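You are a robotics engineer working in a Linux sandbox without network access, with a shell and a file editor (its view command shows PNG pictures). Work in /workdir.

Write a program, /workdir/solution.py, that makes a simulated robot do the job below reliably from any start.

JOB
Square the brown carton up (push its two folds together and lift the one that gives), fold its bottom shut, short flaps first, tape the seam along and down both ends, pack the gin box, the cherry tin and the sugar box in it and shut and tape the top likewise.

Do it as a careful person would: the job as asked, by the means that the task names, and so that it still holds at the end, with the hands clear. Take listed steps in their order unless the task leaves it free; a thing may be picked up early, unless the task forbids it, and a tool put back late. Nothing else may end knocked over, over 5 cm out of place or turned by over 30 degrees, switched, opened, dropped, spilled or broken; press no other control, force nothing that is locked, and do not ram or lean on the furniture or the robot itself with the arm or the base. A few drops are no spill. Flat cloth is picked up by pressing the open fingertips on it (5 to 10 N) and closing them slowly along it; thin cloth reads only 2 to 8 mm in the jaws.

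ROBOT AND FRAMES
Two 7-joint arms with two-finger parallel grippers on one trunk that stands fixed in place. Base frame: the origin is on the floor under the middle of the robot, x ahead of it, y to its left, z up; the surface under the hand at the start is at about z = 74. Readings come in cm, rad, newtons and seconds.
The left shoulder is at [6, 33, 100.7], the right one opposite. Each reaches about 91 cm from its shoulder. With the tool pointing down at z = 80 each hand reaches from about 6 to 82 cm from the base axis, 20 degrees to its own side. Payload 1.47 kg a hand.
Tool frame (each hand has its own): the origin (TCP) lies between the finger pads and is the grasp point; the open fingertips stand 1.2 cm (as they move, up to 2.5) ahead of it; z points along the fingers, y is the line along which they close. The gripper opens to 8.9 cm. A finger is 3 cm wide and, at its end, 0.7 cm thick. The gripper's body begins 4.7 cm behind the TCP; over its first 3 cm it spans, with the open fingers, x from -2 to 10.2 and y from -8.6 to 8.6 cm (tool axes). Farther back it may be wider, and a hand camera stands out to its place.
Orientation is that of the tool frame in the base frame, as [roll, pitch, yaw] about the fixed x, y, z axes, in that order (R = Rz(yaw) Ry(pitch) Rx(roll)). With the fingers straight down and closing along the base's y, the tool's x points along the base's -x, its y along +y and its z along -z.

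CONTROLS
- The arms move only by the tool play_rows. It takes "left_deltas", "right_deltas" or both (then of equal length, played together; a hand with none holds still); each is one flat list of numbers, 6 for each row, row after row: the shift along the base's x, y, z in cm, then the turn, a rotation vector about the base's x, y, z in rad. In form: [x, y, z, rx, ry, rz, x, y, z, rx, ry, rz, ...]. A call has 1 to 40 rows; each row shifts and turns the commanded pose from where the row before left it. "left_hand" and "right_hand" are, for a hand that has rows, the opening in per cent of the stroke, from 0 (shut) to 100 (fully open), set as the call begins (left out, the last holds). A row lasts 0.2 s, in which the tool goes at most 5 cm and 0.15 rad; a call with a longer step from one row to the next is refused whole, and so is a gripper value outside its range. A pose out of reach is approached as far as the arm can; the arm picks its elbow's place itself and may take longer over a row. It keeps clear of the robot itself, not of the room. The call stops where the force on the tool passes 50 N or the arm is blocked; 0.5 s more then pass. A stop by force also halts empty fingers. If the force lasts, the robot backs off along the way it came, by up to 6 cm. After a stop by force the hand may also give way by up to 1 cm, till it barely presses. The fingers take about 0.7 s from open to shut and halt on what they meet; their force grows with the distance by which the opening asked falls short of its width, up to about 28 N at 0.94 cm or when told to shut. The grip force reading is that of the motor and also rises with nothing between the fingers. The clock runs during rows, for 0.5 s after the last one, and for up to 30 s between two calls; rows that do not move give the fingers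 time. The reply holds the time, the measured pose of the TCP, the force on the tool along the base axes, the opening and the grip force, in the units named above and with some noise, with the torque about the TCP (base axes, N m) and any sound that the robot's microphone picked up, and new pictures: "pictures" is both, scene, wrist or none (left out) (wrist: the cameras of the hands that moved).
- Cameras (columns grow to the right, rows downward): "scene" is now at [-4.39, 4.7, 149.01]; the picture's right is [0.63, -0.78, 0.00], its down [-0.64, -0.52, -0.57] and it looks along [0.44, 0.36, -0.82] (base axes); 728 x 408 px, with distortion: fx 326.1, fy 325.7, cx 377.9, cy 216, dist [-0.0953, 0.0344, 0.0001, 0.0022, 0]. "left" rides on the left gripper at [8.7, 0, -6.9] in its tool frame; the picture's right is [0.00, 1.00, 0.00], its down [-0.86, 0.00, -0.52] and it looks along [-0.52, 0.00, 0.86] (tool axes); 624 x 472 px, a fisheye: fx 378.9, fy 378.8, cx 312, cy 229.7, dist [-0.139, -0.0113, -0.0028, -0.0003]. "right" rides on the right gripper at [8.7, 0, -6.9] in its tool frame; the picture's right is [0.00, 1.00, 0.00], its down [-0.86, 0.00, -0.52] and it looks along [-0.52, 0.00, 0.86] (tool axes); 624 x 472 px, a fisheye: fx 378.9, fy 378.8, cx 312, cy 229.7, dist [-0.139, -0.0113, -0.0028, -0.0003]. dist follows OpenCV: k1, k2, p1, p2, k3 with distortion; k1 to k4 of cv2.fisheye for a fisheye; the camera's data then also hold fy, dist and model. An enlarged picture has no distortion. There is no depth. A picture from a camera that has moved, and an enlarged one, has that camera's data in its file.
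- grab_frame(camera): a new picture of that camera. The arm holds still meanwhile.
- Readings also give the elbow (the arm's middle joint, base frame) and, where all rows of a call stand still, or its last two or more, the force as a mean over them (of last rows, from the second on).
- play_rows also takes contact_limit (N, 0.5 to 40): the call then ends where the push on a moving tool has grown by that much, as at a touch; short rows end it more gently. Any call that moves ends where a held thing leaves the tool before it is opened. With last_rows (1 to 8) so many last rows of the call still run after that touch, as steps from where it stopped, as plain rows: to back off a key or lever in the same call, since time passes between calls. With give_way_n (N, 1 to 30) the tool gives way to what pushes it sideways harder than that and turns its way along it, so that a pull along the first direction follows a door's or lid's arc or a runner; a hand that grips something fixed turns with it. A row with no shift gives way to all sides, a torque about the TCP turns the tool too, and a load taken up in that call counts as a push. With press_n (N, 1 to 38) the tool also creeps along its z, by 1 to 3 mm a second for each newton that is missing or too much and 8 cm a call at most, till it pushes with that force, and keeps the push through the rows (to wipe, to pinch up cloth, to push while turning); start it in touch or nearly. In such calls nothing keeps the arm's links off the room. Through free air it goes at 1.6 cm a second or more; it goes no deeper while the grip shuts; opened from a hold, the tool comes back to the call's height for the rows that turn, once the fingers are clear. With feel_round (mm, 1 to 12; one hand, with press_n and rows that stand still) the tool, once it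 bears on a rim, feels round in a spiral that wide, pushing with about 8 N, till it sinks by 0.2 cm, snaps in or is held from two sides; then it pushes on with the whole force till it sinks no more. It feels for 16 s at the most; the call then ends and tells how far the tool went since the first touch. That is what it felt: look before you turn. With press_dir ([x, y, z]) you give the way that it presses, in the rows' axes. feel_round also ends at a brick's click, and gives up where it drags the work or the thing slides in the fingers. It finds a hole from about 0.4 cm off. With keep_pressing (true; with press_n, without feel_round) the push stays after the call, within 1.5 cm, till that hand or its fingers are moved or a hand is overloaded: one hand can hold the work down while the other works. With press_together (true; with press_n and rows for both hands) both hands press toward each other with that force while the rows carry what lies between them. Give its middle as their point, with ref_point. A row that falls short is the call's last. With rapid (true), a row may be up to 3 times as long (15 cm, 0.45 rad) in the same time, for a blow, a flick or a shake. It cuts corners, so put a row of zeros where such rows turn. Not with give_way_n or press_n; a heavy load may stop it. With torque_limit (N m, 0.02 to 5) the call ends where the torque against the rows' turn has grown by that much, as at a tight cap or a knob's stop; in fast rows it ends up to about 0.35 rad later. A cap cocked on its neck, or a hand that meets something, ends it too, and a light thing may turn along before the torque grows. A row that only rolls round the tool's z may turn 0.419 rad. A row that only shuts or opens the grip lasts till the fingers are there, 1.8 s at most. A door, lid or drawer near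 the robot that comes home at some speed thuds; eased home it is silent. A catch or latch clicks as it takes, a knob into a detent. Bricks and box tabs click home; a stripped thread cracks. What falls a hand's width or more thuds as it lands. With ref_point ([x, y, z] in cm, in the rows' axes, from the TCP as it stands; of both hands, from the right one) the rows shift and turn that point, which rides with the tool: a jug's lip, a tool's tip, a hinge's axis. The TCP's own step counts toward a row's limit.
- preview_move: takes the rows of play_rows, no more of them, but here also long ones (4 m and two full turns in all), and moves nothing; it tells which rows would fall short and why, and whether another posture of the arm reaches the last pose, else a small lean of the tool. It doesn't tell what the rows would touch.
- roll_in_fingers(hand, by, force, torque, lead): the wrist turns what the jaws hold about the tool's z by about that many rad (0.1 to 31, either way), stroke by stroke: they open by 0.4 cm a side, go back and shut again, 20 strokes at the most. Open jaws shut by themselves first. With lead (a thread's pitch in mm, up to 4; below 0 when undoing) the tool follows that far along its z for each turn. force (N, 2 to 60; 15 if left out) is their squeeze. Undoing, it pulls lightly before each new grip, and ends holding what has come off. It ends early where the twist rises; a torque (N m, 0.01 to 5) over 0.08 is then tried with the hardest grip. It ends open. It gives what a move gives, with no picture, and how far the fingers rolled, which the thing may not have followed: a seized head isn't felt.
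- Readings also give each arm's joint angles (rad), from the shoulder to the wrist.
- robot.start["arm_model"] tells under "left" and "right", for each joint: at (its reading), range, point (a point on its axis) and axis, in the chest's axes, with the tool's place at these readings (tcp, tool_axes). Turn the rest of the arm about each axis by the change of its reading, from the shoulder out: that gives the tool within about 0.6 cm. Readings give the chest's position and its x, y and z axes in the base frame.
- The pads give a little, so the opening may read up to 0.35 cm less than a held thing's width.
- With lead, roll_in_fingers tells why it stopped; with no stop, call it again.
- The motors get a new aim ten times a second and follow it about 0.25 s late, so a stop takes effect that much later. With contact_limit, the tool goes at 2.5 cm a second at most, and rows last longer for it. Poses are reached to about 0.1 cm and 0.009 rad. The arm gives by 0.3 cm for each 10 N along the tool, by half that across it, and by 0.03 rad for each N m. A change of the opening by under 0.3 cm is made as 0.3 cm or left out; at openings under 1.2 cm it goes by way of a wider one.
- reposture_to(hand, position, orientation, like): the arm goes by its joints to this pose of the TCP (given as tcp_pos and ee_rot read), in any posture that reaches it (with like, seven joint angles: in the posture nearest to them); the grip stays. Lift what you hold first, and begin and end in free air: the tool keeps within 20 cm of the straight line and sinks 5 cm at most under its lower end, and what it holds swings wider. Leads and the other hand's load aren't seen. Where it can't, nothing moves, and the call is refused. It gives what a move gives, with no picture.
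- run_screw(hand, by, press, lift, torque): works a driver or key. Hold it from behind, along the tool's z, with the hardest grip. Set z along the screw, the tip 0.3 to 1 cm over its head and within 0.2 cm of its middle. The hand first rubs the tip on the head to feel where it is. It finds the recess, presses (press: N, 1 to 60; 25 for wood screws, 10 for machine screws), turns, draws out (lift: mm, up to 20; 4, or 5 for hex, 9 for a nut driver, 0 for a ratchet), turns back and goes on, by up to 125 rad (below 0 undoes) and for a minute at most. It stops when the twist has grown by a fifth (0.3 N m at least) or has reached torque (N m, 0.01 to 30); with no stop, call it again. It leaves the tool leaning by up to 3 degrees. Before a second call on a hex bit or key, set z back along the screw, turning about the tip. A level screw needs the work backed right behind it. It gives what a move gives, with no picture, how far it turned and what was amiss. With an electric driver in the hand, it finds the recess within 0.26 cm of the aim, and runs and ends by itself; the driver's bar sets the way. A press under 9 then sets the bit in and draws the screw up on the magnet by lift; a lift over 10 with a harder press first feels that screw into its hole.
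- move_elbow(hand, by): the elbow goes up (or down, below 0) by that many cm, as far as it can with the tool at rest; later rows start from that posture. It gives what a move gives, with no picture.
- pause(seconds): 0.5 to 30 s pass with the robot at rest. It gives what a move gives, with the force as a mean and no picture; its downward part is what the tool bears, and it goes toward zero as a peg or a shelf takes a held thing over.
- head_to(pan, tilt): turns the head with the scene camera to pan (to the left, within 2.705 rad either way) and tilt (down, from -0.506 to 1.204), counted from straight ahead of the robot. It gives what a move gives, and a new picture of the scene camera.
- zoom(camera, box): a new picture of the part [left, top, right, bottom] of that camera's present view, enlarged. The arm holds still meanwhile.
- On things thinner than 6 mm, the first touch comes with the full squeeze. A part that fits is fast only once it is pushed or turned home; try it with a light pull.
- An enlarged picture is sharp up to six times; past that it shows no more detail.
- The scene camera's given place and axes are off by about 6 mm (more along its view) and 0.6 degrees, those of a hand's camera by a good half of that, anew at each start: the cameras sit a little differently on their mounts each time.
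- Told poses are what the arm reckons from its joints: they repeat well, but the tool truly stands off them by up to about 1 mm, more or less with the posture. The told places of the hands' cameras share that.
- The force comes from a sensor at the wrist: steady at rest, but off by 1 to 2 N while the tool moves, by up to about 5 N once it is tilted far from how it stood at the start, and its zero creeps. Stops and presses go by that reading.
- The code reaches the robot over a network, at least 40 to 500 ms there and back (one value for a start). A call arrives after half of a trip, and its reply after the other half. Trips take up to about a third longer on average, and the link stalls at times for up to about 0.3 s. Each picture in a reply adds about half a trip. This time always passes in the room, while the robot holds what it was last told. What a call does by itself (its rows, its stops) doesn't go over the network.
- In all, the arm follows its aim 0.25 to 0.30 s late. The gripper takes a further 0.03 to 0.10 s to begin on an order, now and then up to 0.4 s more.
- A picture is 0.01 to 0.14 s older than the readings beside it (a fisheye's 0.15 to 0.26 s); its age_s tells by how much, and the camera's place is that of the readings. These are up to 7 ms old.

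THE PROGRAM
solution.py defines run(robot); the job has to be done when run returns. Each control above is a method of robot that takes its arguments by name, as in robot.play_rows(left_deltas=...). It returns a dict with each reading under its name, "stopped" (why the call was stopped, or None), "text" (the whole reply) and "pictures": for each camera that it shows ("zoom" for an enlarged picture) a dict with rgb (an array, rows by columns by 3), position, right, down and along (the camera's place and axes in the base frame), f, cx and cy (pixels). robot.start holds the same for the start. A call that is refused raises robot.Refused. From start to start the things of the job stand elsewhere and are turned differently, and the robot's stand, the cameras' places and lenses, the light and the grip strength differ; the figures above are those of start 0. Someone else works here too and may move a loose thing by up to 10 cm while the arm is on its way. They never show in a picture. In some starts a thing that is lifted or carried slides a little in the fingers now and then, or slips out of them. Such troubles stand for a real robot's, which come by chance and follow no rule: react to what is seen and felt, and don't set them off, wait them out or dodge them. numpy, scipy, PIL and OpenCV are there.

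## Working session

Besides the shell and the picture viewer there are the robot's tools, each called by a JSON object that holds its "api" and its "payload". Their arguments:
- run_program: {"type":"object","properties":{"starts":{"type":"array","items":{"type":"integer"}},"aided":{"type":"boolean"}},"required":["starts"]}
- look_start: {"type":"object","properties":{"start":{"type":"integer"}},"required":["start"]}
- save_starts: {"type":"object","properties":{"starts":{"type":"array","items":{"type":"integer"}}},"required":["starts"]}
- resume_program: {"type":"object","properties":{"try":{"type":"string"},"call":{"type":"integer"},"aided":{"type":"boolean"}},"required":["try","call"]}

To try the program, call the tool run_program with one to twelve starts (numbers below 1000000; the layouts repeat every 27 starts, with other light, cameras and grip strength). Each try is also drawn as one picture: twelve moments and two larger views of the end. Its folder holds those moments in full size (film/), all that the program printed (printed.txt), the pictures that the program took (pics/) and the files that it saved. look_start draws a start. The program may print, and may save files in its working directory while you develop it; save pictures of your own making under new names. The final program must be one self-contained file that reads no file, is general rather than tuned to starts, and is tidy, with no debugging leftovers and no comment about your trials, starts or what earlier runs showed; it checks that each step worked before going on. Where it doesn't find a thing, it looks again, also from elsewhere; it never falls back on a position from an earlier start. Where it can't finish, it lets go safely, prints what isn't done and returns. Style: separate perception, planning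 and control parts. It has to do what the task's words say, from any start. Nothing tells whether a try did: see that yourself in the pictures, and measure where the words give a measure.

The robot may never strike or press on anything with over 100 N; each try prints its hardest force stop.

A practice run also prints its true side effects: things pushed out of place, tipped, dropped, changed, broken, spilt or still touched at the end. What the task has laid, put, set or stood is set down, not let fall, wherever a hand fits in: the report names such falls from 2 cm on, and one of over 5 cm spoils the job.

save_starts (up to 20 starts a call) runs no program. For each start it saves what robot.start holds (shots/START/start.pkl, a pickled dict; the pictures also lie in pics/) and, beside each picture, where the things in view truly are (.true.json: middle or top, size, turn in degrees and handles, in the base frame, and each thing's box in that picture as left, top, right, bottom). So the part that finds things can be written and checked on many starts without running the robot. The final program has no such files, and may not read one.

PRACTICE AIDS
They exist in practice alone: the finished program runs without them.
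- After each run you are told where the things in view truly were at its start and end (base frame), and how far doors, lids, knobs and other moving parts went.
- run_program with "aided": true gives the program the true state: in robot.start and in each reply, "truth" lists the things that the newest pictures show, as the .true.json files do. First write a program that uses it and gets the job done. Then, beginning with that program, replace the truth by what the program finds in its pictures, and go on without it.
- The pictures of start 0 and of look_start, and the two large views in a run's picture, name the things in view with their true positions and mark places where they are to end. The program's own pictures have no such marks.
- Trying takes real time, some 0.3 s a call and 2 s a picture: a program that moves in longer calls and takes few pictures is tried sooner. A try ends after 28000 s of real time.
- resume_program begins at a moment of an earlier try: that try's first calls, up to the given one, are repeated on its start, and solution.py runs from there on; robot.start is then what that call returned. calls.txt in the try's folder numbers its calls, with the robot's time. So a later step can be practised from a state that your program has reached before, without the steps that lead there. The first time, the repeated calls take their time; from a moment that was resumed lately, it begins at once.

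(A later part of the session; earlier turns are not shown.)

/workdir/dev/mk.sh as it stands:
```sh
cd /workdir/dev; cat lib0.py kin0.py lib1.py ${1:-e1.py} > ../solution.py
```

```bash
cd /workdir; ls; wc -l src/*.py; cat src/mk.sh
```

```text
__pycache__
dev
pics
runs
shots
solution.py
src
start0
   71 src/dbg.py
    8 src/e.py
   81 src/p0_base.py
  336 src/p1_see.py
  143 src/p2_arm.py
  382 src/p3_plan.py
  115 src/p4_control.py
  429 src/p5_job.py
 1565 total
# usage: mk.sh [LAST [RUNDIR CK]]
cd /workdir/src; cat p0_base.py p1*.py p2*.py p3*.py p4*.py p5*.py dbg.py > ../solution.py
python3 - "$@" >> ../solution.py <<'PY'
import sys,base64,pickle
a=sys.argv[1:]; print('LAST =',a[0] if a else 99)
if len(a)>1:
    b=open(f'/workdir/runs/{a[1]}/ck{a[2]}.pkl','rb').read(); print('CK =',repr(base64.b64encode(b).decode())); print('resume at call',pickle.loads(b)['n'],file=sys.stderr)
else: print('CK = None')
PY
python3 -m py_compile ../solution.py
```

```bash
cd /workdir; cat src/p0_base.py src/p1_see.py
```

```text
"""Make up a flat carton, tape its bottom, pack three goods in it, and tape its top.

Parts: geometry, perception (pictures to poses), planning (poses and arm postures),
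control (moves and touches) and the job's steps. Lengths in cm, forces in N, base frame.
"""
from dataclasses import dataclass

import cv2
import numpy as np
from scipy import ndimage, optimize
from scipy.spatial.transform import Rotation

# ================================================================ geometry

X, Y, Z = np.eye(3)
HANDS = ('left', 'right')
TABLE = 74.0


class Trouble(Exception):
    """A step cannot be carried out, or did not work."""


def unit(v):
    v = np.asarray(v, float)
    return v / np.linalg.norm(v)


def cos(degrees):
    return np.cos(np.radians(degrees))


def sin(degrees):
    return np.sin(np.radians(degrees))


def turn(axis, degrees):
    return Rotation.from_rotvec(unit(axis) * np.radians(degrees)).as_matrix()


def rotvec(matrix):
    return Rotation.from_matrix(matrix).as_rotvec()


def heading(degrees):
    return np.array([cos(degrees), sin(degrees), 0.0])


def bearing(v):
    return float(np.degrees(np.arctan2(v[1], v[0])))


def wrap(degrees, period=360.0):
    return (degrees + period / 2) % period - period / 2


def at_height(p, z):
    return np.array([p[0], p[1], z])


def frame(z, x):
    """Tool axes with the fingers along z and the camera's side toward x."""
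    z = unit(z)
    x = unit(np.asarray(x, float) - z * np.dot(x, z))
    return np.column_stack([x, np.cross(z, x), z])


def shifted(pose, by):
    return pose[0] + by, pose[1]


def between(a, b, share):
    spin = Rotation.from_rotvec(rotvec(b[1] @ a[1].T) * share).as_matrix()
    return a[0] + (b[0] - a[0]) * share, spin @ a[1]


def gap(a, b):
    """Distance (cm) and angle (rad) between two poses."""
    return np.linalg.norm(b[0] - a[0]), np.linalg.norm(rotvec(b[1] @ a[1].T))


# ================================================================ perception

class View:
    """A picture with its camera. fix (shift, turn; in the mount's axes) corrects the camera's told place."""

    def __init__(self, picture, fix=np.zeros(6), mount=None):
        self.rgb = cv2.GaussianBlur(picture['rgb'].astype(np.float32), (0, 0), 0.7)
        axes = np.array([picture[k] for k in ('right', 'down', 'along')], float).T
        self.mount = axes if mount is None else mount
        self.place = np.array(picture['position'], float) + self.mount @ fix[:3]
        self.axes = Rotation.from_rotvec(self.mount @ fix[3:]).as_matrix() @ axes
        self.focal = np.array([picture['f'], picture.get('fy', picture['f'])])
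        self.middle = np.array([picture['cx'], picture['cy']]) - 0.5
        self.dist, self.fisheye = picture.get('dist'), picture.get('model') == 'fisheye'
        self.grey = table_grey(self.colours(plane(np.arange(40, 85, 0.5), np.arange(-35, 44, 0.5), TABLE)))

    def project(self, points):
        x, y, z = np.moveaxis((np.asarray(points, float) - self.place) @ self.axes, -1, 0)
        k = self.dist
        if self.fisheye:
            r = np.hypot(x, y) + 1e-9
            t = np.arctan2(r, z)
            scale = np.where(t < 1.0, t * np.polyval([k[3], k[2], k[1], k[0], 1], t * t), 9) / r
            u, v = x * scale, y * scale
        else:
            u, v = x / np.maximum(z, 1e-3), y / np.maximum(z, 1e-3)
            if k is not None:
                r2 = u * u + v * v
                g = np.polyval([k[4], k[1], k[0], 1], r2)
                u, v = (u * g + 2 * k[2] * u * v + k[3] * (r2 + 2 * u * u),
                        v * g + k[2] * (r2 + 2 * v * v) + 2 * k[3] * u * v)
        return np.stack([u, v], -1) * self.focal + self.middle

    def colours(self, points):
        """The colours at a grid of points; NaN outside the picture."""
        pixels = np.clip(self.project(points), -9, 9999).astype(np.float32)
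        return cv2.remap(self.rgb, pixels[..., 0], pixels[..., 1], cv2.INTER_LINEAR, borderValue=(np.nan,) * 3)


def plane(xs, ys, z):
    return np.stack([*np.meshgrid(xs, ys, indexing='ij'), np.full((len(xs), len(ys)), z)], -1)


def table_grey(colours):
    """The table's colour: the commonest of the nearly colourless ones."""
    c = colours.reshape(-1, 3)
    c = c[np.isfinite(c[:, 0])]
    c = c[(c.min(1) > 0.72 * c.max(1)) & (c.max(1) > 40) & (c.max(1) < 215)]
    if len(c) < 50:
        return np.full(3, 110.0)
    return np.median(c, 0)


def shades(colours, grey):
    """Hue (degrees), saturation and brightness, all against the table's grey."""
    return np.moveaxis(cv2.cvtColor(np.nan_to_num(colours / grey).astype(np.float32), cv2.COLOR_RGB2HSV), -1, 0)


def block(size, centre):
    signs = np.array([[i, j, k] for i in (-1, 1) for j in (-1, 1) for k in (-1, 1)])
    return np.asarray(centre, float) + signs * np.asarray(size) / 2


def drum(radius, height, centre):
    return np.array([centre + heading(a) * radius + Z * s * height / 2 for a in range(0, 360, 18) for s in (-1, 1)])


@dataclass
class Spot:
    """Where a thing stands on the table; its own x axis points along yaw (degrees)."""
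    x: float
    y: float
    yaw: float

    @property
    def foot(self):
        return np.array([self.x, self.y, TABLE])

    @property
    def along(self):
        return heading(self.yaw)

    @property
    def across(self):
        return heading(self.yaw + 90)

    def world(self, points):
        return self.foot + np.asarray(points, float) @ np.array([self.along, self.across, Z])

    def local(self, points):
        return (points - self.foot) @ np.array([self.along, self.across, Z]).T

    def toward(self, other, share):
        return Spot(self.x + (other.x - self.x) * share, self.y + (other.y - self.y) * share,
                    self.yaw + (other.yaw - self.yaw) * share)

    def distance(self, other):
        return float(np.hypot(self.x - other.x, self.y - other.y))


@dataclass
class Shape:
    """A thing's convex parts in its own frame, and its colours: (hue from, hue to, saturation from, to)."""
    parts: list
    colours: list
    period: float = 180.0

    @property
    def points(self):
        return np.vstack(self.parts)

    def likeness(self, colours, grey):
        """From 1 where a pixel has the thing's colour to -1 where it has not; 0 where it is too dark to tell."""
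        hue, saturation, value = shades(colours, grey)
        like = np.full(hue.shape, -1.0, np.float32)
        for low, high, pale, deep in self.colours:
            inside = ((high - low) / 2 - np.abs(wrap(hue - (low + high) / 2))) / 4
            like = np.maximum(like, np.minimum.reduce([inside, (saturation / pale - 1) * 2, (deep - saturation) * 20]))
        return np.minimum(like, 1) * np.clip((value - 0.22) / 0.15, 0, 1)


CARD, TAPE, RED = (18, 48, 0.24, 0.85), (20, 45, 0.56, 2), (-20, 14, 0.4, 2)
GOODS = {'gin box': (12.5, 5.5, 3.4), 'sugar box': (8.5, 5.0, 3.5), 'cherry tin': (5.6, 5.6, 4.0)}
GUN, ROLL = 'tape gun', np.array([12.95, 2.57, 3.25])
SHAPES = {
    'gin box': Shape([block(GOODS['gin box'], Z * 1.7)], [(80, 190, 0.09, 2), (42, 84, 0.2, 2)]),
    'sugar box': Shape([block(GOODS['sugar box'], Z * 1.75)], [(205, 250, 0.2, 2)]),
    'cherry tin': Shape([drum(2.8, 4.0, Z * 2)], [(-35, 20, 0.18, 2), (14, 45, 0.3, 2)], 1),
    GUN: Shape([drum(5.3, 4.8, ROLL), block((13, 2.0, 3.0), (0.3, 0, 2.9))], [TAPE, RED], 360),
}
FLAT = Shape([block((26.1, 39.9, 0.9), Z * 0.55)], [CARD])

LONG, SHORT, FLAP, SKIN = 12.2, 8.2, 8.0, 0.18    # middle to the end and side walls, a flap, half the card
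SHORT_HINGE, LONG_HINGE = 4.7, 5.1                # from the carton's middle toward an open end
# Where the carton's long axis, short axis and the end being worked on point, as seen from its spot.
LYING, CROSSWISE = np.array([Y, -Z, -X]).T, np.array([Y, -X, Z]).T
LENGTHWISE, ON_END = np.eye(3), np.array([Z, Y, -X]).T
OPEN, SHUT = (0, 0), (90, 90)


class Carton(Shape):
    """The squared carton in a stance, with its (short, long) flaps bent inward by so many degrees."""

    def __init__(self, stance, flaps, other_flaps):
        parts = [block((2 * (LONG + SKIN), 2 * (SHORT + SKIN), 2 * LONG_HINGE), np.zeros(3))]
        for end, (short, long) in ((Z, flaps), (-Z, other_flaps)):
            for side in (1, -1):
                for wall, edge, hinge, angle in ((X * side * LONG, Y * SHORT, SHORT_HINGE, short),
                                                 (Y * side * SHORT, X * LONG, LONG_HINGE, long)):
                    out = unit(wall)
                    reach, face = end * cos(angle) - out * sin(angle), end * sin(angle) + out * cos(angle)
                    parts.append(wall + end * hinge + reach * FLAP / 2
                                 + block((2, FLAP, 2 * SKIN), np.zeros(3)) @ np.array([edge, reach, face]))
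        parts = [part @ stance.T for part in parts]
        self.height = -min(part[:, 2].min() for part in parts)
        super().__init__([part + Z * self.height for part in parts], [CARD])
        self.stance, self.flaps, self.other_flaps = stance, flaps, other_flaps
        self.half = np.abs(stance) @ (LONG, SHORT, LONG_HINGE)

    def middle(self, spot):
        return spot.foot + Z * self.height


class Outline:
    """Compares a shape's outline with what one picture shows round a spot."""

    def __init__(self, view, shape, near, reach, hidden=()):
        points = shape.points
        self.shape, self.eye = shape, view.place
        self.middle = near.world((points.min(0) + points.max(0)) / 2)
        self.axes = frame(self.middle - self.eye, Y if abs(unit(self.middle - self.eye)[1]) < 0.8 else X)
        self.depth = np.linalg.norm(self.middle - self.eye)
        half = 0.62 * np.linalg.norm(np.ptp(points, axis=0)) + reach
        self.size = 280
        self.scale = self.size / 2 / half
        steps = (np.arange(self.size) - self.size / 2) / self.scale
        self.grid = self.middle + steps[None, :, None] * self.axes[:, 0] + steps[:, None, None] * self.axes[:, 1]
        colours = view.colours(self.grid)
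        self.like = shape.likeness(colours, view.grey)
        for centre, radius in hidden:
            depth = (centre - self.eye) @ self.axes[:, 2]
            if radius < depth < self.depth:
                disc = np.zeros(self.like.shape, np.uint8)
                cv2.circle(disc, tuple(self.pixels(centre).astype(int).tolist()),
                           int(radius * self.scale * self.depth / depth), 1, -1)
                self.like[(disc > 0) & (self.like < 0)] = 0

    def pixels(self, points):
        p = (points - self.eye) @ self.axes
        return p[..., :2] / np.maximum(p[..., 2:], 1.0) * self.depth * self.scale + self.size / 2

    def mask(self, spot):
        mask = np.zeros(self.like.shape, np.uint8)
        for part in self.shape.parts:
            hull = cv2.convexHull((self.pixels(spot.world(part)) * 16).round().astype(np.int32))
            cv2.fillConvexPoly(mask, hull, 255, cv2.LINE_AA, 4)
        return mask

    def score(self, spot):
        return float(self.mask(spot).ravel() @ self.like.ravel()) / 255 / self.scale ** 2

    def quality(self, spot):
        """The share of the outline's inside that has the thing's colour, less that of a rim round it."""
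        mask = self.mask(spot) > 127
        rim = ndimage.binary_dilation(mask, iterations=max(2, int(self.scale))) & ~ndimage.binary_dilation(mask)
        seen = np.abs(self.like) > 0.3
        if (mask & seen).sum() < 0.3 * mask.sum() or not (rim & seen).any():
            return 0.0
        return float((self.like[mask & seen] > 0).mean() - 0.5 * (self.like[rim & seen] > 0).mean())

    def best_shift(self, spot, reach):
        """The spot moved, by up to reach, to where its outline holds most of the thing's colour."""
        mask = (self.mask(spot) / 255).astype(np.float32)
        sums = cv2.filter2D(self.like, -1, mask, anchor=(self.size // 2,) * 2, borderType=cv2.BORDER_CONSTANT)
        sight = self.grid - self.eye
        moves = (self.eye + sight * ((self.middle[2] - self.eye[2]) / sight[..., 2:]) - self.middle)[..., :2]
        sums[np.linalg.norm(moves, axis=-1) > reach] = -np.inf
        dx, dy = moves[np.unravel_index(np.argmax(sums), sums.shape)]
        return Spot(spot.x + dx, spot.y + dy, spot.yaw)


def fit(views, shape, near, reach, swing, hidden=()):
    """The spot within reach (cm) and swing (degrees) of near that explains the views best, and how well."""
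    outlines = [Outline(view, shape, near, reach, hidden) for view in views]
    swing = min(swing, shape.period / 2)
    tries = [outlines[0].best_shift(Spot(near.x, near.y, near.yaw + a), reach)
             for a in np.linspace(-swing, swing, 2 * int(swing / 9) + 1)]
    spot = max(tries, key=outlines[0].score)
    for scale in (1.0, 0.3):
        outlines = [Outline(view, shape, spot, 2.0, hidden) for view in views]
        start = np.array([spot.x, spot.y, spot.yaw])
        found = optimize.minimize(lambda v: -sum(o.score(Spot(*v)) for o in outlines), start, method='Nelder-Mead',
                                  options=dict(initial_simplex=start + np.vstack([np.zeros(3), np.diag([1, 1, 5])]) * scale,
                                               xatol=0.02, fatol=0.01))
        spot = Spot(*found.x)
    return spot, max(o.quality(spot) for o in outlines)


@dataclass
class Room:
    front: float     # x of the table's front edge
    left: float      # y of the table's left edge; the window stands just beyond it
    leaflet: Spot    # the middle of the foot of the leaflet, which stands at the back

    @property
    def back(self):
        return self.leaflet.x - LEAFLET * abs(sin(self.leaflet.yaw))


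LEAFLET = 22.0    # half its width


def largest(mask):
    labels = ndimage.label(mask)[0]
    return labels == 1 + np.argmax(np.bincount(labels.ravel(), minlength=2)[1:])


def find_room(view):
    """The table's front and left edges and the foot of the leaflet, from the head camera."""
    xs, ys = np.arange(12, 112, 0.25), np.arange(-40, 75, 0.25)
    _, saturation, value = shades(view.colours(plane(xs, ys, TABLE)), view.grey)
    table = largest(ndimage.binary_opening((saturation < 0.14) & (value > 0.72) & (value < 1.45), iterations=2))
    if table.sum() < 15000:
        raise Trouble('the table is not to be seen')
    front = float(np.percentile(xs[table.argmax(0)][table.any(0)], 25))
    rows = table[(xs > front + 2) & (xs < front + 45)]
    left = float(np.percentile(ys[::-1][rows[:, ::-1].argmax(1)][rows.any(1)], 75))
    paper = (saturation < 0.25) & (value > 1.4) & (xs[:, None] > front + 25) & (ys < left - 6) & (ys > left - 80)
    paper = largest(ndimage.binary_opening(paper))
    if paper.sum() < 600:
        raise Trouble('the back of the table is not to be seen')
    edge = np.column_stack([xs[paper.argmax(0)], ys])[paper.any(0)]

    def foot(yaw):
        depth = edge @ heading(yaw)[:2]
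        return edge[depth < np.percentile(depth, 5) + 0.6]
    yaw = max(range(-30, 31), key=lambda yaw: len(foot(yaw)))
    return Room(front, left, Spot(*(foot(yaw).min(0) + foot(yaw).max(0)) / 2, yaw))


def search(view, shape, xs, ys):
    """Where, within the given stretch of the table, the shape's main part shows best by its main colour."""
    part = shape.parts[0]
    size, middle = np.ptp(part, axis=0), part.mean(0)
    xs, ys = np.arange(*xs, 0.4), np.arange(*ys, 0.4)
    like = Shape([part], shape.colours[:1]).likeness(view.colours(plane(xs, ys, TABLE + middle[2])), view.grey)
    like = ndimage.gaussian_filter(like, size[:2].min() / 0.4 / 3, mode='constant', cval=-1)
    i, j = np.unravel_index(np.argmax(like), like.shape)
    return Spot(xs[i] - middle[0], ys[j] - middle[1], 0.0)


def calibrate(sightings):
    """The cameras' mount errors, from (camera, view, thing, point) sightings of the same things."""
    cameras, things = ('scene',) + HANDS, sorted({s[2] for s in sightings})
    spread = np.array([[0.6] * 3 + [0.011] * 3] + [[0.3] * 3 + [0.006] * 3] * 2)

    def misses(v):
        fixes, places = v[:18].reshape(3, 6) * spread, v[18:].reshape(-1, 2)
        out = []
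        for camera, view, thing, point in sightings:
            fix = fixes[cameras.index(camera)]
            eye = view.place + view.mount @ fix[:3]
            ray = Rotation.from_rotvec(view.mount @ fix[3:]).apply(point - view.place)
            miss = ((eye + ray * (point[2] - eye[2]) / ray[2])[:2] - places[things.index(thing)]) / 0.15
            out.append(miss / (1 + miss @ miss / 4) ** 0.25)
        return np.concatenate(out + [v[:18]])

    first = {thing: point[:2] for _, _, thing, point in sightings}
    found = optimize.least_squares(misses, np.concatenate([np.zeros(18)] + [first[thing] for thing in things]))
    return dict(zip(cameras, found.x[:18].reshape(3, 6) * spread))


class Eyes:
    """Takes pictures, with the cameras' mount errors taken out."""

    def __init__(self, robot):
        self.robot = robot
        self.fix = {camera: np.zeros(6) for camera in ('scene',) + HANDS}
        self.wide = None

    def aim_head(self):
        self.wide = self.robot.head_to(pan=0.2, tilt=0.9)['pictures']['scene']

    def head(self, points=None):
        """What the head camera sees now; enlarged round the points, if any are given."""
        if points is None:
            self.wide = self.robot.grab_frame(camera='scene')['pictures']['scene']
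        wide = View(self.wide, self.fix['scene'])
        if points is None:
            return wide
        pixels = np.clip(wide.project(points), 0, wide.rgb.shape[1::-1])
        box = [int(v) for v in (*pixels.min(0), *pixels.max(0))]
        return View(self.robot.zoom(camera='scene', box=box)['pictures']['zoom'], self.fix['scene'], wide.mount)

    def wrist(self, hand):
        return View(self.robot.grab_frame(camera=hand)['pictures'][hand], self.fix[hand])
```

```bash
cd /workdir; cat src/p2_arm.py; cat src/p4_control.py; cat src/dbg.py; cat dev/p.sh dev/ed.py
```

```text
# ================================================================ planning: free room and arm postures

@dataclass
class Bulk:
    """An upright box with rounded corners that stands on the table."""
    spot: Spot
    half: tuple
    top: float
    rounding: float = 0.0

    def distance(self, points):
        p = self.spot.local(points)
        out = np.abs(p[..., :2]) - self.half
        aside = np.linalg.norm(np.maximum(out, 0), axis=-1) + np.minimum(out.max(-1), 0) - self.rounding
        return np.maximum(aside, p[..., 2] - self.top)


def bulks(things):
    """What the goods and the tape gun take up where they lie."""
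    out = []
    for name, spot in things.items():
        if name == GUN:
            roll, nose = (Spot(*spot.world(p)[:2], spot.yaw) for p in (ROLL, (16, -2.5, 0)))
            out += [Bulk(spot, (6.8, 1), 4.4), Bulk(roll, (0, 0), 5.7, 5.3), Bulk(nose, (9.5, 2.5), 5.9)]
        else:
            length, width, height = GOODS[name]
            rounding = width / 2 if length == width else 0
            out.append(Bulk(spot, (length / 2 - rounding, width / 2 - rounding), height, rounding))
    return out


def fixtures(room):
    """The leaflet and the window."""
    return [Bulk(Spot(*room.leaflet.world((6, 0, 0))[:2], room.leaflet.yaw), (6, LEAFLET + 1), 27),
            Bulk(Spot(50, room.left + 50.5, 0), (150, 50), 200)]


def clearance(points, obstacles):
    return min((bulk.distance(points).min() for bulk in obstacles), default=np.inf)


class Arm:
    """Kinematics of one arm, on many postures at once."""

    def __init__(self, start, hand):
        model = start['arm_model'][hand]
        chest, origin = np.array(start['chest axes']).T, np.array(start['chest position'])
        self.rest = np.array(model['at'])
        self.low, self.high = np.array(model['range']).T
        self.points = np.array(model['point']) @ chest.T + origin
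        self.axes = np.array([unit(a) for a in model['axis']]) @ chest.T
        self.tcp = chest @ model['tcp'] + origin
        tool = chest @ np.array(model['tool_axes']).T
        self.tool = frame(tool[:, 2], tool[:, 0])
        self.skew = [np.cross(np.eye(3), a) for a in self.axes]

    def forward(self, q):
        spin, shift = np.tile(np.eye(3), (len(q), 1, 1)), np.zeros((len(q), 3))
        points, axes = np.empty((2, len(q), 7, 3))
        for i, (point, skew) in enumerate(zip(self.points, self.skew)):
            points[:, i], axes[:, i] = spin @ point + shift, spin @ self.axes[i]
            d = (q[:, i] - self.rest[i])[:, None, None]
            spin = spin @ (np.eye(3) + np.sin(d) * skew + (1 - np.cos(d)) * (skew @ skew))
            shift = points[:, i] - spin @ point
        return spin @ self.tcp + shift, spin @ self.tool, points, axes

    def solve(self, pose, q, rounds):
        """Least joint motion to the pose; gives the postures and how far each falls short."""
        for _ in range(rounds):
            p, tool, points, axes = self.forward(q)
            miss = np.hstack([(pose[0] - p) / 30, rotvec(pose[1] @ tool.transpose(0, 2, 1))])
            jt = np.concatenate([np.cross(axes, p[:, None] - points) / 30, axes], axis=2)
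            step = (jt @ np.linalg.solve(jt.transpose(0, 2, 1) @ jt + 1e-4 * np.eye(6), miss[..., None]))[..., 0]
            step *= 0.3 / np.maximum(np.abs(step).max(1, keepdims=True), 0.3)
            q = np.clip(q + step, self.low, self.high)
        return q, 30 * np.abs(miss).max(1)

    def balls(self, q):
        """Centres and radii of balls that hold the links, and of those that hold the hand."""
        p, tool, points, axes = self.forward(q)
        shoulder, upper, elbow, wrist = (points[:, i] for i in (1, 2, 3, 4))
        fore = wrist + axes[:, 4] * np.sum(axes[:, 4] * (elbow - wrist), 1, keepdims=True)
        links = [(elbow + axes[:, 3] * s, 7) for s in (-4, 4)] + [(upper, 7), ((shoulder + upper) / 2, 8)]
        links += [(wrist + axes[:, 5] * s, 5.5) for s in (-3.5, 3.5)]
        links += [(fore + (wrist - fore) * s, 6.5) for s in (0, 0.25, 0.5, 0.75)]
        links += [(p - tool[:, :, 2] * s, 5) for s in (22, 27)]
        parts = [((0, 3, 0), 2.5), ((0, -3, 0), 2.5), ((0, 5.5, -6), 3.2), ((0, -5.5, -6), 3.2),
                 ((8.5, 0, -7.5), 3.2), ((-3, 0, -16), 5), ((0, 0, -12), 5)]
        hand = [(p + tool @ np.array(place, float), r) for place, r in parts]
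        return [(np.stack([c for c, _ in group], 1), np.array([r for _, r in group])) for group in (links, hand)]

    def clearance(self, q, obstacles):
        """Free room (cm) between each posture and the obstacles."""
        return np.min([(bulk.distance(centres) - radii).min(1) for centres, radii in self.balls(q) for bulk in obstacles], 0)

    def margin(self, q, room):
        """Free room (cm) round each posture, joint limits counted in."""
        (links, radii), (hand, hand_radii) = self.balls(q)
        every, all_radii = np.concatenate([links, hand], 1), np.r_[radii, hand_radii]
        leaflet, window = (bulk.distance(every) - all_radii + 0.5 for bulk in fixtures(room))
        mast = np.hypot(every[..., 0] + 8, every[..., 1]) - all_radii - 6
        table = links[..., 2] - radii - TABLE - 6
        limits = 25 * np.minimum(q - self.low, self.high - q)
        stretch = 25 * (q[:, 3:4] - 0.35)
        return np.concatenate([window, leaflet, mast, table, limits, stretch], 1).min(1)

    def follow(self, q, way, room):
        """The least margin while each posture follows the way in straight lines, and where it ends."""
        worst = self.margin(q, room)
        for a, b in zip(way, way[1:]):
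            distance, angle = gap(a, b)
            count = int(max(distance / 3, angle / 0.12)) + 1
            for k in range(1, count + 1):
                q, short = self.solve(between(a, b, k / count), q, 3)
                worst = np.minimum(worst, np.where(short > 0.3, -20 - short, self.margin(q, room)))
        return worst, q

    def postures(self, pose):
        """Postures that reach the pose, with the elbow in many places."""
        toward = np.radians(bearing(pose[0] - pose[1][:, 2] * 25 - self.points[0]))
        seeds = [[toward + swing, pitch, -swing, 1.8, 0, 1.2, roll] for swing in np.linspace(-1.2, 1.2, 7)
                 for pitch in (-0.4, 0.5) for roll in (-2, 0, 2)]
        q, short = self.solve(pose, np.array(seeds), 40)
        return q[short < 0.05]

    def best_posture(self, way, room, now=None, obstacles=()):
        """The posture at the way's first pose that leaves most room: on the way, and on the swing to it from now."""
        q = self.postures(way[0])
        if not len(q):
            return -99.0, -99.0, None
        on_way = self.follow(q, way, room)[0]
        on_swing, cost = np.full(len(q), np.inf), np.abs(q[:, [2, 4]]) @ (1.0, 0.4)
        if now is not None:
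            allowed = max(0.0, 3 - self.margin(now[None], room)[0])
            for share in np.linspace(0.06, 0.94, 15):
                passing = now + (q - now) * share
                on_swing = np.minimum.reduce([on_swing, self.margin(passing, room) + allowed,
                                              self.clearance(passing, obstacles)])
            cost += 0.1 * np.abs(q - now).sum(1)
        best = np.argmax(np.minimum(np.minimum(on_way, on_swing), 6) - cost)
        return on_way[best], on_swing[best], q[best]


# ================================================================ control

class Hands:
    """Moves the two hands and keeps track of the poses that they are told to hold."""

    def __init__(self, robot):
        self.robot, self.reply = robot, robot.start
        self.arms = {hand: Arm(robot.start, hand) for hand in HANDS}
        self.aim = {hand: self.pose(hand) for hand in HANDS}
        self.room = Room(front=20.0, left=max(45.0, self.pose('left')[0][1] + 8), leaflet=Spot(62, 15, 0))
        self.heard = ''

    def pose(self, hand):
        return (np.array(self.reply[hand + '_tcp_pos'], float),
                Rotation.from_euler('xyz', self.reply[hand + '_ee_rot']).as_matrix())

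    def force(self, hand):
        return np.array(self.reply[hand + '_wrist_force'], float)

    def forces(self):
        return {hand: self.force(hand) for hand in HANDS}

    def width(self, hand):
        return self.reply[hand + '_gripper_width']

    def joints(self, hand):
        return np.array(self.reply[hand + '_joint angles'], float)

    def balls(self):
        """Balls that hold both arms as they stand."""
        return [ball for hand, arm in self.arms.items() for centres, radii in arm.balls(self.joints(hand)[None])
                for ball in zip(centres[0], radii + 1)]

    def move(self, left=None, right=None, step=3.0, turn_step=0.14, grip=None, rest=0, **options):
        """Both hands go through their lists of poses in step. False if a touch ended the move."""
        ways = {hand: way for hand, way in zip(HANDS, (left, right)) if way is not None}
        now, rows = dict(self.aim), {hand: [] for hand in ways}
        for poses in zip(*ways.values()):
            deltas = {hand: np.r_[pose[0] - now[hand][0], rotvec(pose[1] @ now[hand][1].T)]
                      for hand, pose in zip(ways, poses)}
            count = max(max(np.linalg.norm(d[:3]) / step, np.linalg.norm(d[3:]) / turn_step) for d in deltas.values())
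            count = max(1, int(np.ceil(count - 1e-6)))
            for hand, pose in zip(ways, poses):
                rows[hand] += [deltas[hand] / count] * count
                now[hand] = pose
        rows = {hand: np.array(r + [np.zeros(6)] * rest) for hand, r in rows.items()}
        for hand, width in (grip or {}).items():
            options[hand + '_hand'] = float(np.clip(width / STROKE * 100, 0, 100))
        for first in range(0, len(next(iter(rows.values()))), 40):
            part = {hand + '_deltas': r[first:first + 40].ravel().round(5).tolist() for hand, r in rows.items()}
            self.reply = self.robot.play_rows(**part, **options)
            self.heard += ' '.join(line for line in self.reply['text'].split('\n') if 'heard' in line)
            if self.reply['stopped'] or 'commanded pose' in self.reply['text']:
                self.aim = {hand: self.pose(hand) for hand in HANDS}
                log('STOP', self.reply['stopped'] or self.reply['text'])
                if 'contact_limit' in options:
                    return False
                raise Trouble('a move was stopped: ' + str(self.reply['stopped'] or 'out of reach'))
        self.aim = now
        return True

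    def go(self, hand, *way, width=None, **options):
        return self.move(**{hand: way}, grip=None if width is None else {hand: width}, **options)

    def nudge(self, hand, by, **options):
        return self.go(hand, shifted(self.aim[hand], by), **options)

    def grip(self, hand, width):
        """Opens or shuts the fingers where they are; gives the opening that they reach."""
        self.go(hand, self.aim[hand], width=width, rest=4)
        return self.width(hand)

    def press(self, hands, way, force, reach, zero=None):
        """Steps along the way till each hand pushes with the force; gives how far each went."""
        zero, gone = zero or self.forces(), dict.fromkeys(hands, 0.0)
        while True:
            missing = {hand: force + (self.force(hand) - zero[hand]) @ way for hand in hands}
            steps = {hand: min(lack / 28, 0.3) if lack > 1.5 else 0.0 for hand, lack in missing.items()}
            if not any(steps.values()):
                return gone
            gone = {hand: gone[hand] + steps[hand] for hand in hands}
            if max(gone.values()) > reach:
                raise Trouble('there was nothing to press on')
            self.move(**{hand: [shifted(self.aim[hand], way * steps[hand])] for hand in hands})

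    def drag(self, ways, force):
        """Presses down with the force and goes along the level ways."""
        zero = self.forces()
        for poses in zip(*ways.values()):
            self.press(ways, -Z, force, 2.0, zero)
            self.move(**{hand: [(at_height(place, self.aim[hand][0][2]), tool)]
                         for hand, (place, tool) in zip(ways, poses)}, step=1.2)
            show(self, 'drag')

    def margin(self, ways):
        """The least free room (cm) that the arms have on the ways, each in its best posture."""
        return min(self.arms[hand].best_posture(way, self.room)[0] for hand, way in ways.items())

    def swing(self, hand, way, obstacles):
        """Goes by the joints to the way's first pose, in a posture from which the whole way can be followed."""
        margin, start, end, q = plan_swing(self.arms[hand], self.aim[hand], self.joints(hand), way, self.room, obstacles)
        log('swing', hand, margin, q, 'rise', start[0][2] - self.aim[hand][0][2], end[0][2] - way[0][0][2])
        if margin < -3:
            raise Trouble(f'the {hand} arm has no posture for its next move')
        if gap(start, self.aim[hand])[0] > 0.1:
            self.go(hand, start, step=4)
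        self.reply = self.robot.reposture_to(hand=hand, position=end[0].tolist(), like=q.tolist(),
                                             orientation=Rotation.from_matrix(end[1]).as_euler('xyz').tolist())
        self.aim[hand] = self.pose(hand)
        if self.reply['stopped']:
            raise Trouble('a move was stopped: ' + str(self.reply['stopped']))
        if gap(end, way[0])[0] > 0.1:
            self.go(hand, way[0], step=4)


import pickle, base64, time, traceback
np.set_printoptions(precision=2,suppress=True,linewidth=200)
def _f(x):
    if isinstance(x,(float,np.floating)): return round(float(x),2)
    if isinstance(x,Spot): return '(%.1f %.1f %.1f)'%(x.x,x.y,x.yaw)
    return x
def log(*a): print(*[_f(x) for x in a])
def show(h,tag=''):
    L=h.reply
    print(tag,'t',L['time_s'],*[f"| {k[0]} {L[k+'_tcp_pos']} F{L[k+'_wrist_force']} w{L[k+'_gripper_width']}" for k in HANDS])
def _T(r): return {t['name']:t for t in r.get('truth',[])}
def _tl(T):
    s=' '.join(f"{n[13:].replace(' flap','').replace('bottom','B').replace('top','T').replace(' ','').replace('wall','W').replace('front','f').replace('back','b').replace('left','l').replace('right','r')}={t['now']:.0f}" for n,t in sorted(T.items()) if 'now' in t and abs(t['now'])>1.5)
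    c=T.get('brown carton'); return s+' | '+str(c and (c['centre'],c['yaw'],c['tilt']))
def truth(h,tag='',cam='scene',quiet=False):
    if not AIDED[0]: return {}
    T=_T(h.robot.grab_frame(camera=cam))
    if not quiet: print('  #',tag,_tl(T))
    return T
def check(job,spot,quality):
    T=_T(job.eyes.robot.last); o=''
    W=[T.get('brown carton'+n) for n in ('',' back wall',' left wall',' right wall')]
    for a,b in ((0,1),(2,3)):
        if W[a] and W[b] and job.shape is not FLAT:
            c=(np.array(W[a]['centre'])+W[b]['centre'])/2; o='err %.2f %.2f z%.1f yaw %.1f'%(spot.x-c[0],spot.y-c[1],c[2],wrap(spot.yaw-bearing(np.array(W[a]['centre'])-W[b]['centre']),90))
    if job.shape is FLAT and W[0]:
        y=W[0]['yaw']; c=np.array(W[0]['centre'])+heading(y)*8.1; o='err %.2f %.2f yaw %.1f'%(spot.x-c[0],spot.y-c[1],wrap(spot.yaw-y,90))
    log('carton',job.spot,'->',spot,quality,o,_tl(T).split('|')[0] if T else '')
def check_all(job):
    T=_T(job.eyes.robot.last); log('room',job.room.front,job.room.left,job.room.leaflet,'fix',*job.eyes.fix.values())
    for n,p in job.things.items():
        t=T.get('red '+n if n==GUN else n)
        if t: b=t['handles'][0] if n==GUN else t['centre']; log(' ',n,p,'err',p.x-b[0],p.y-b[1],wrap(p.yaw-t['yaw'],SHAPES[n].period))
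    check(job,job.spot,0)
def goods(job):
    T=_T(job.eyes.robot.last)
    for n in GOODS:
        if n in T: log('  ',n,job.spot.local(np.array(T[n]['centre'])),wrap(T[n]['yaw']-job.spot.yaw,180),T[n]['tilt'])
def slip(h):
    if not AIDED[0]: return
    t=_T(h.robot.grab_frame(camera='right')).get('red tape gun')
    if not t: print('  slip: no gun'); return
    p,R=h.pose('right'); F=R@GRASP_AXES.T
    c=F.T@(np.array(t['centre'])-p)+GRASP; g=F.T@(np.array(t['handles'][0])-p)+GRASP; d=c-g
    print('  slip h',g,'about v %.1f about w %.1f'%(np.degrees(np.arctan2(d[2],d[0])),np.degrees(np.arctan2(d[1],d[0]))-10.4))
AIDED=[False]
class Proxy:
    def __init__(s,robot,n): s.r=robot; s.n=n; s.start=s.last=robot.start; s.Refused=robot.Refused; AIDED[0]='truth' in robot.start
    def __getattr__(s,k):
        f=getattr(s.r,k)
        def g(**kw):
            s.n+=1; s.last=f(**kw); return s.last
        return g
def run(robot):
    robot=Proxy(robot,0); job=Job(robot); first=0
    if CK:
        ck=pickle.loads(base64.b64decode(CK)); robot.n=ck['n']; first=ck['k']+1
        mk=lambda v: Spot(*v)
        job.things={n:mk(v) for n,v in ck['things'].items()}; job.spot=mk(ck['spot']); job.shape=FLAT if ck['shape'] is None else Carton(*ck['shape'])
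        r=ck['room']; job.hands.room=Room(r[0],r[1],mk(r[2]) if isinstance(r[2],tuple) else Spot(r[2],r[1]-43,0)); job.hands.aim=ck['aim']; job.eyes.fix=ck['fix']; job.eyes.wide=dict(ck['wide'],rgb=np.zeros(ck['wide']['rgb'],np.uint8))
        for k,v in ck['more'].items(): setattr(job,k,v)
    for k in range(first,len(STEPS)):
        name=STEPS[k]; t0=time.time(); print('==',k,name)
        try: eval('job.'+name+('' if '(' in name else '()'))
        except Exception: traceback.print_exc(limit=-3,file=__import__('sys').stdout); truth(job.hands,'FAILED'); return
        t=lambda p:(p.x,p.y,p.yaw)
        pickle.dump(dict(n=robot.n,k=k,things={n:t(p) for n,p in job.things.items()},spot=t(job.spot),shape=None if job.shape is FLAT else (job.shape.stance,job.shape.flaps,job.shape.other_flaps),
            room=(job.room.front,job.room.left,t(job.room.leaflet)),aim=job.hands.aim,fix=job.eyes.fix,wide={**{a:b for a,b in job.eyes.wide.items() if a!='rgb'},'rgb':job.eyes.wide['rgb'].shape},
            more={a:b for a,b in vars(job).items() if isinstance(b,(int,float,str,list,set))}),open(f'ck{k}.pkl','wb'))
        print('== done',k,name,'call',robot.n,'sim',job.hands.reply['time_s'],'real %.0f'%(time.time()-t0))
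        if k==LAST: break
# p.sh [FROMSTEP]: printed of the newest run
f=$(ls -dt /workdir/runs/*/ | head -1)printed.txt; awk -v k="== ${1:-0} " 'index($0,k)==1{f=1} f||k=="== 0 "' $f | cut -c1-${2:-175}
def sub(p,a,b,cnt=1):
    s=open(p).read(); assert a in s,(p,a); open(p,'w').write(s.replace(a,b,cnt))
def cut(p,a,b,new):
    s=open(p).read(); i=s.index(a); j=s.index(b,i) if b else len(s); open(p,'w').write(s[:i]+new+s[j:])
P0,P1,P2,P3,P4,P5,D=['/workdir/src/'+n for n in ('p0_base.py','p1_see.py','p2_arm.py','p3_plan.py','p4_control.py','p5_job.py','dbg.py')]
```

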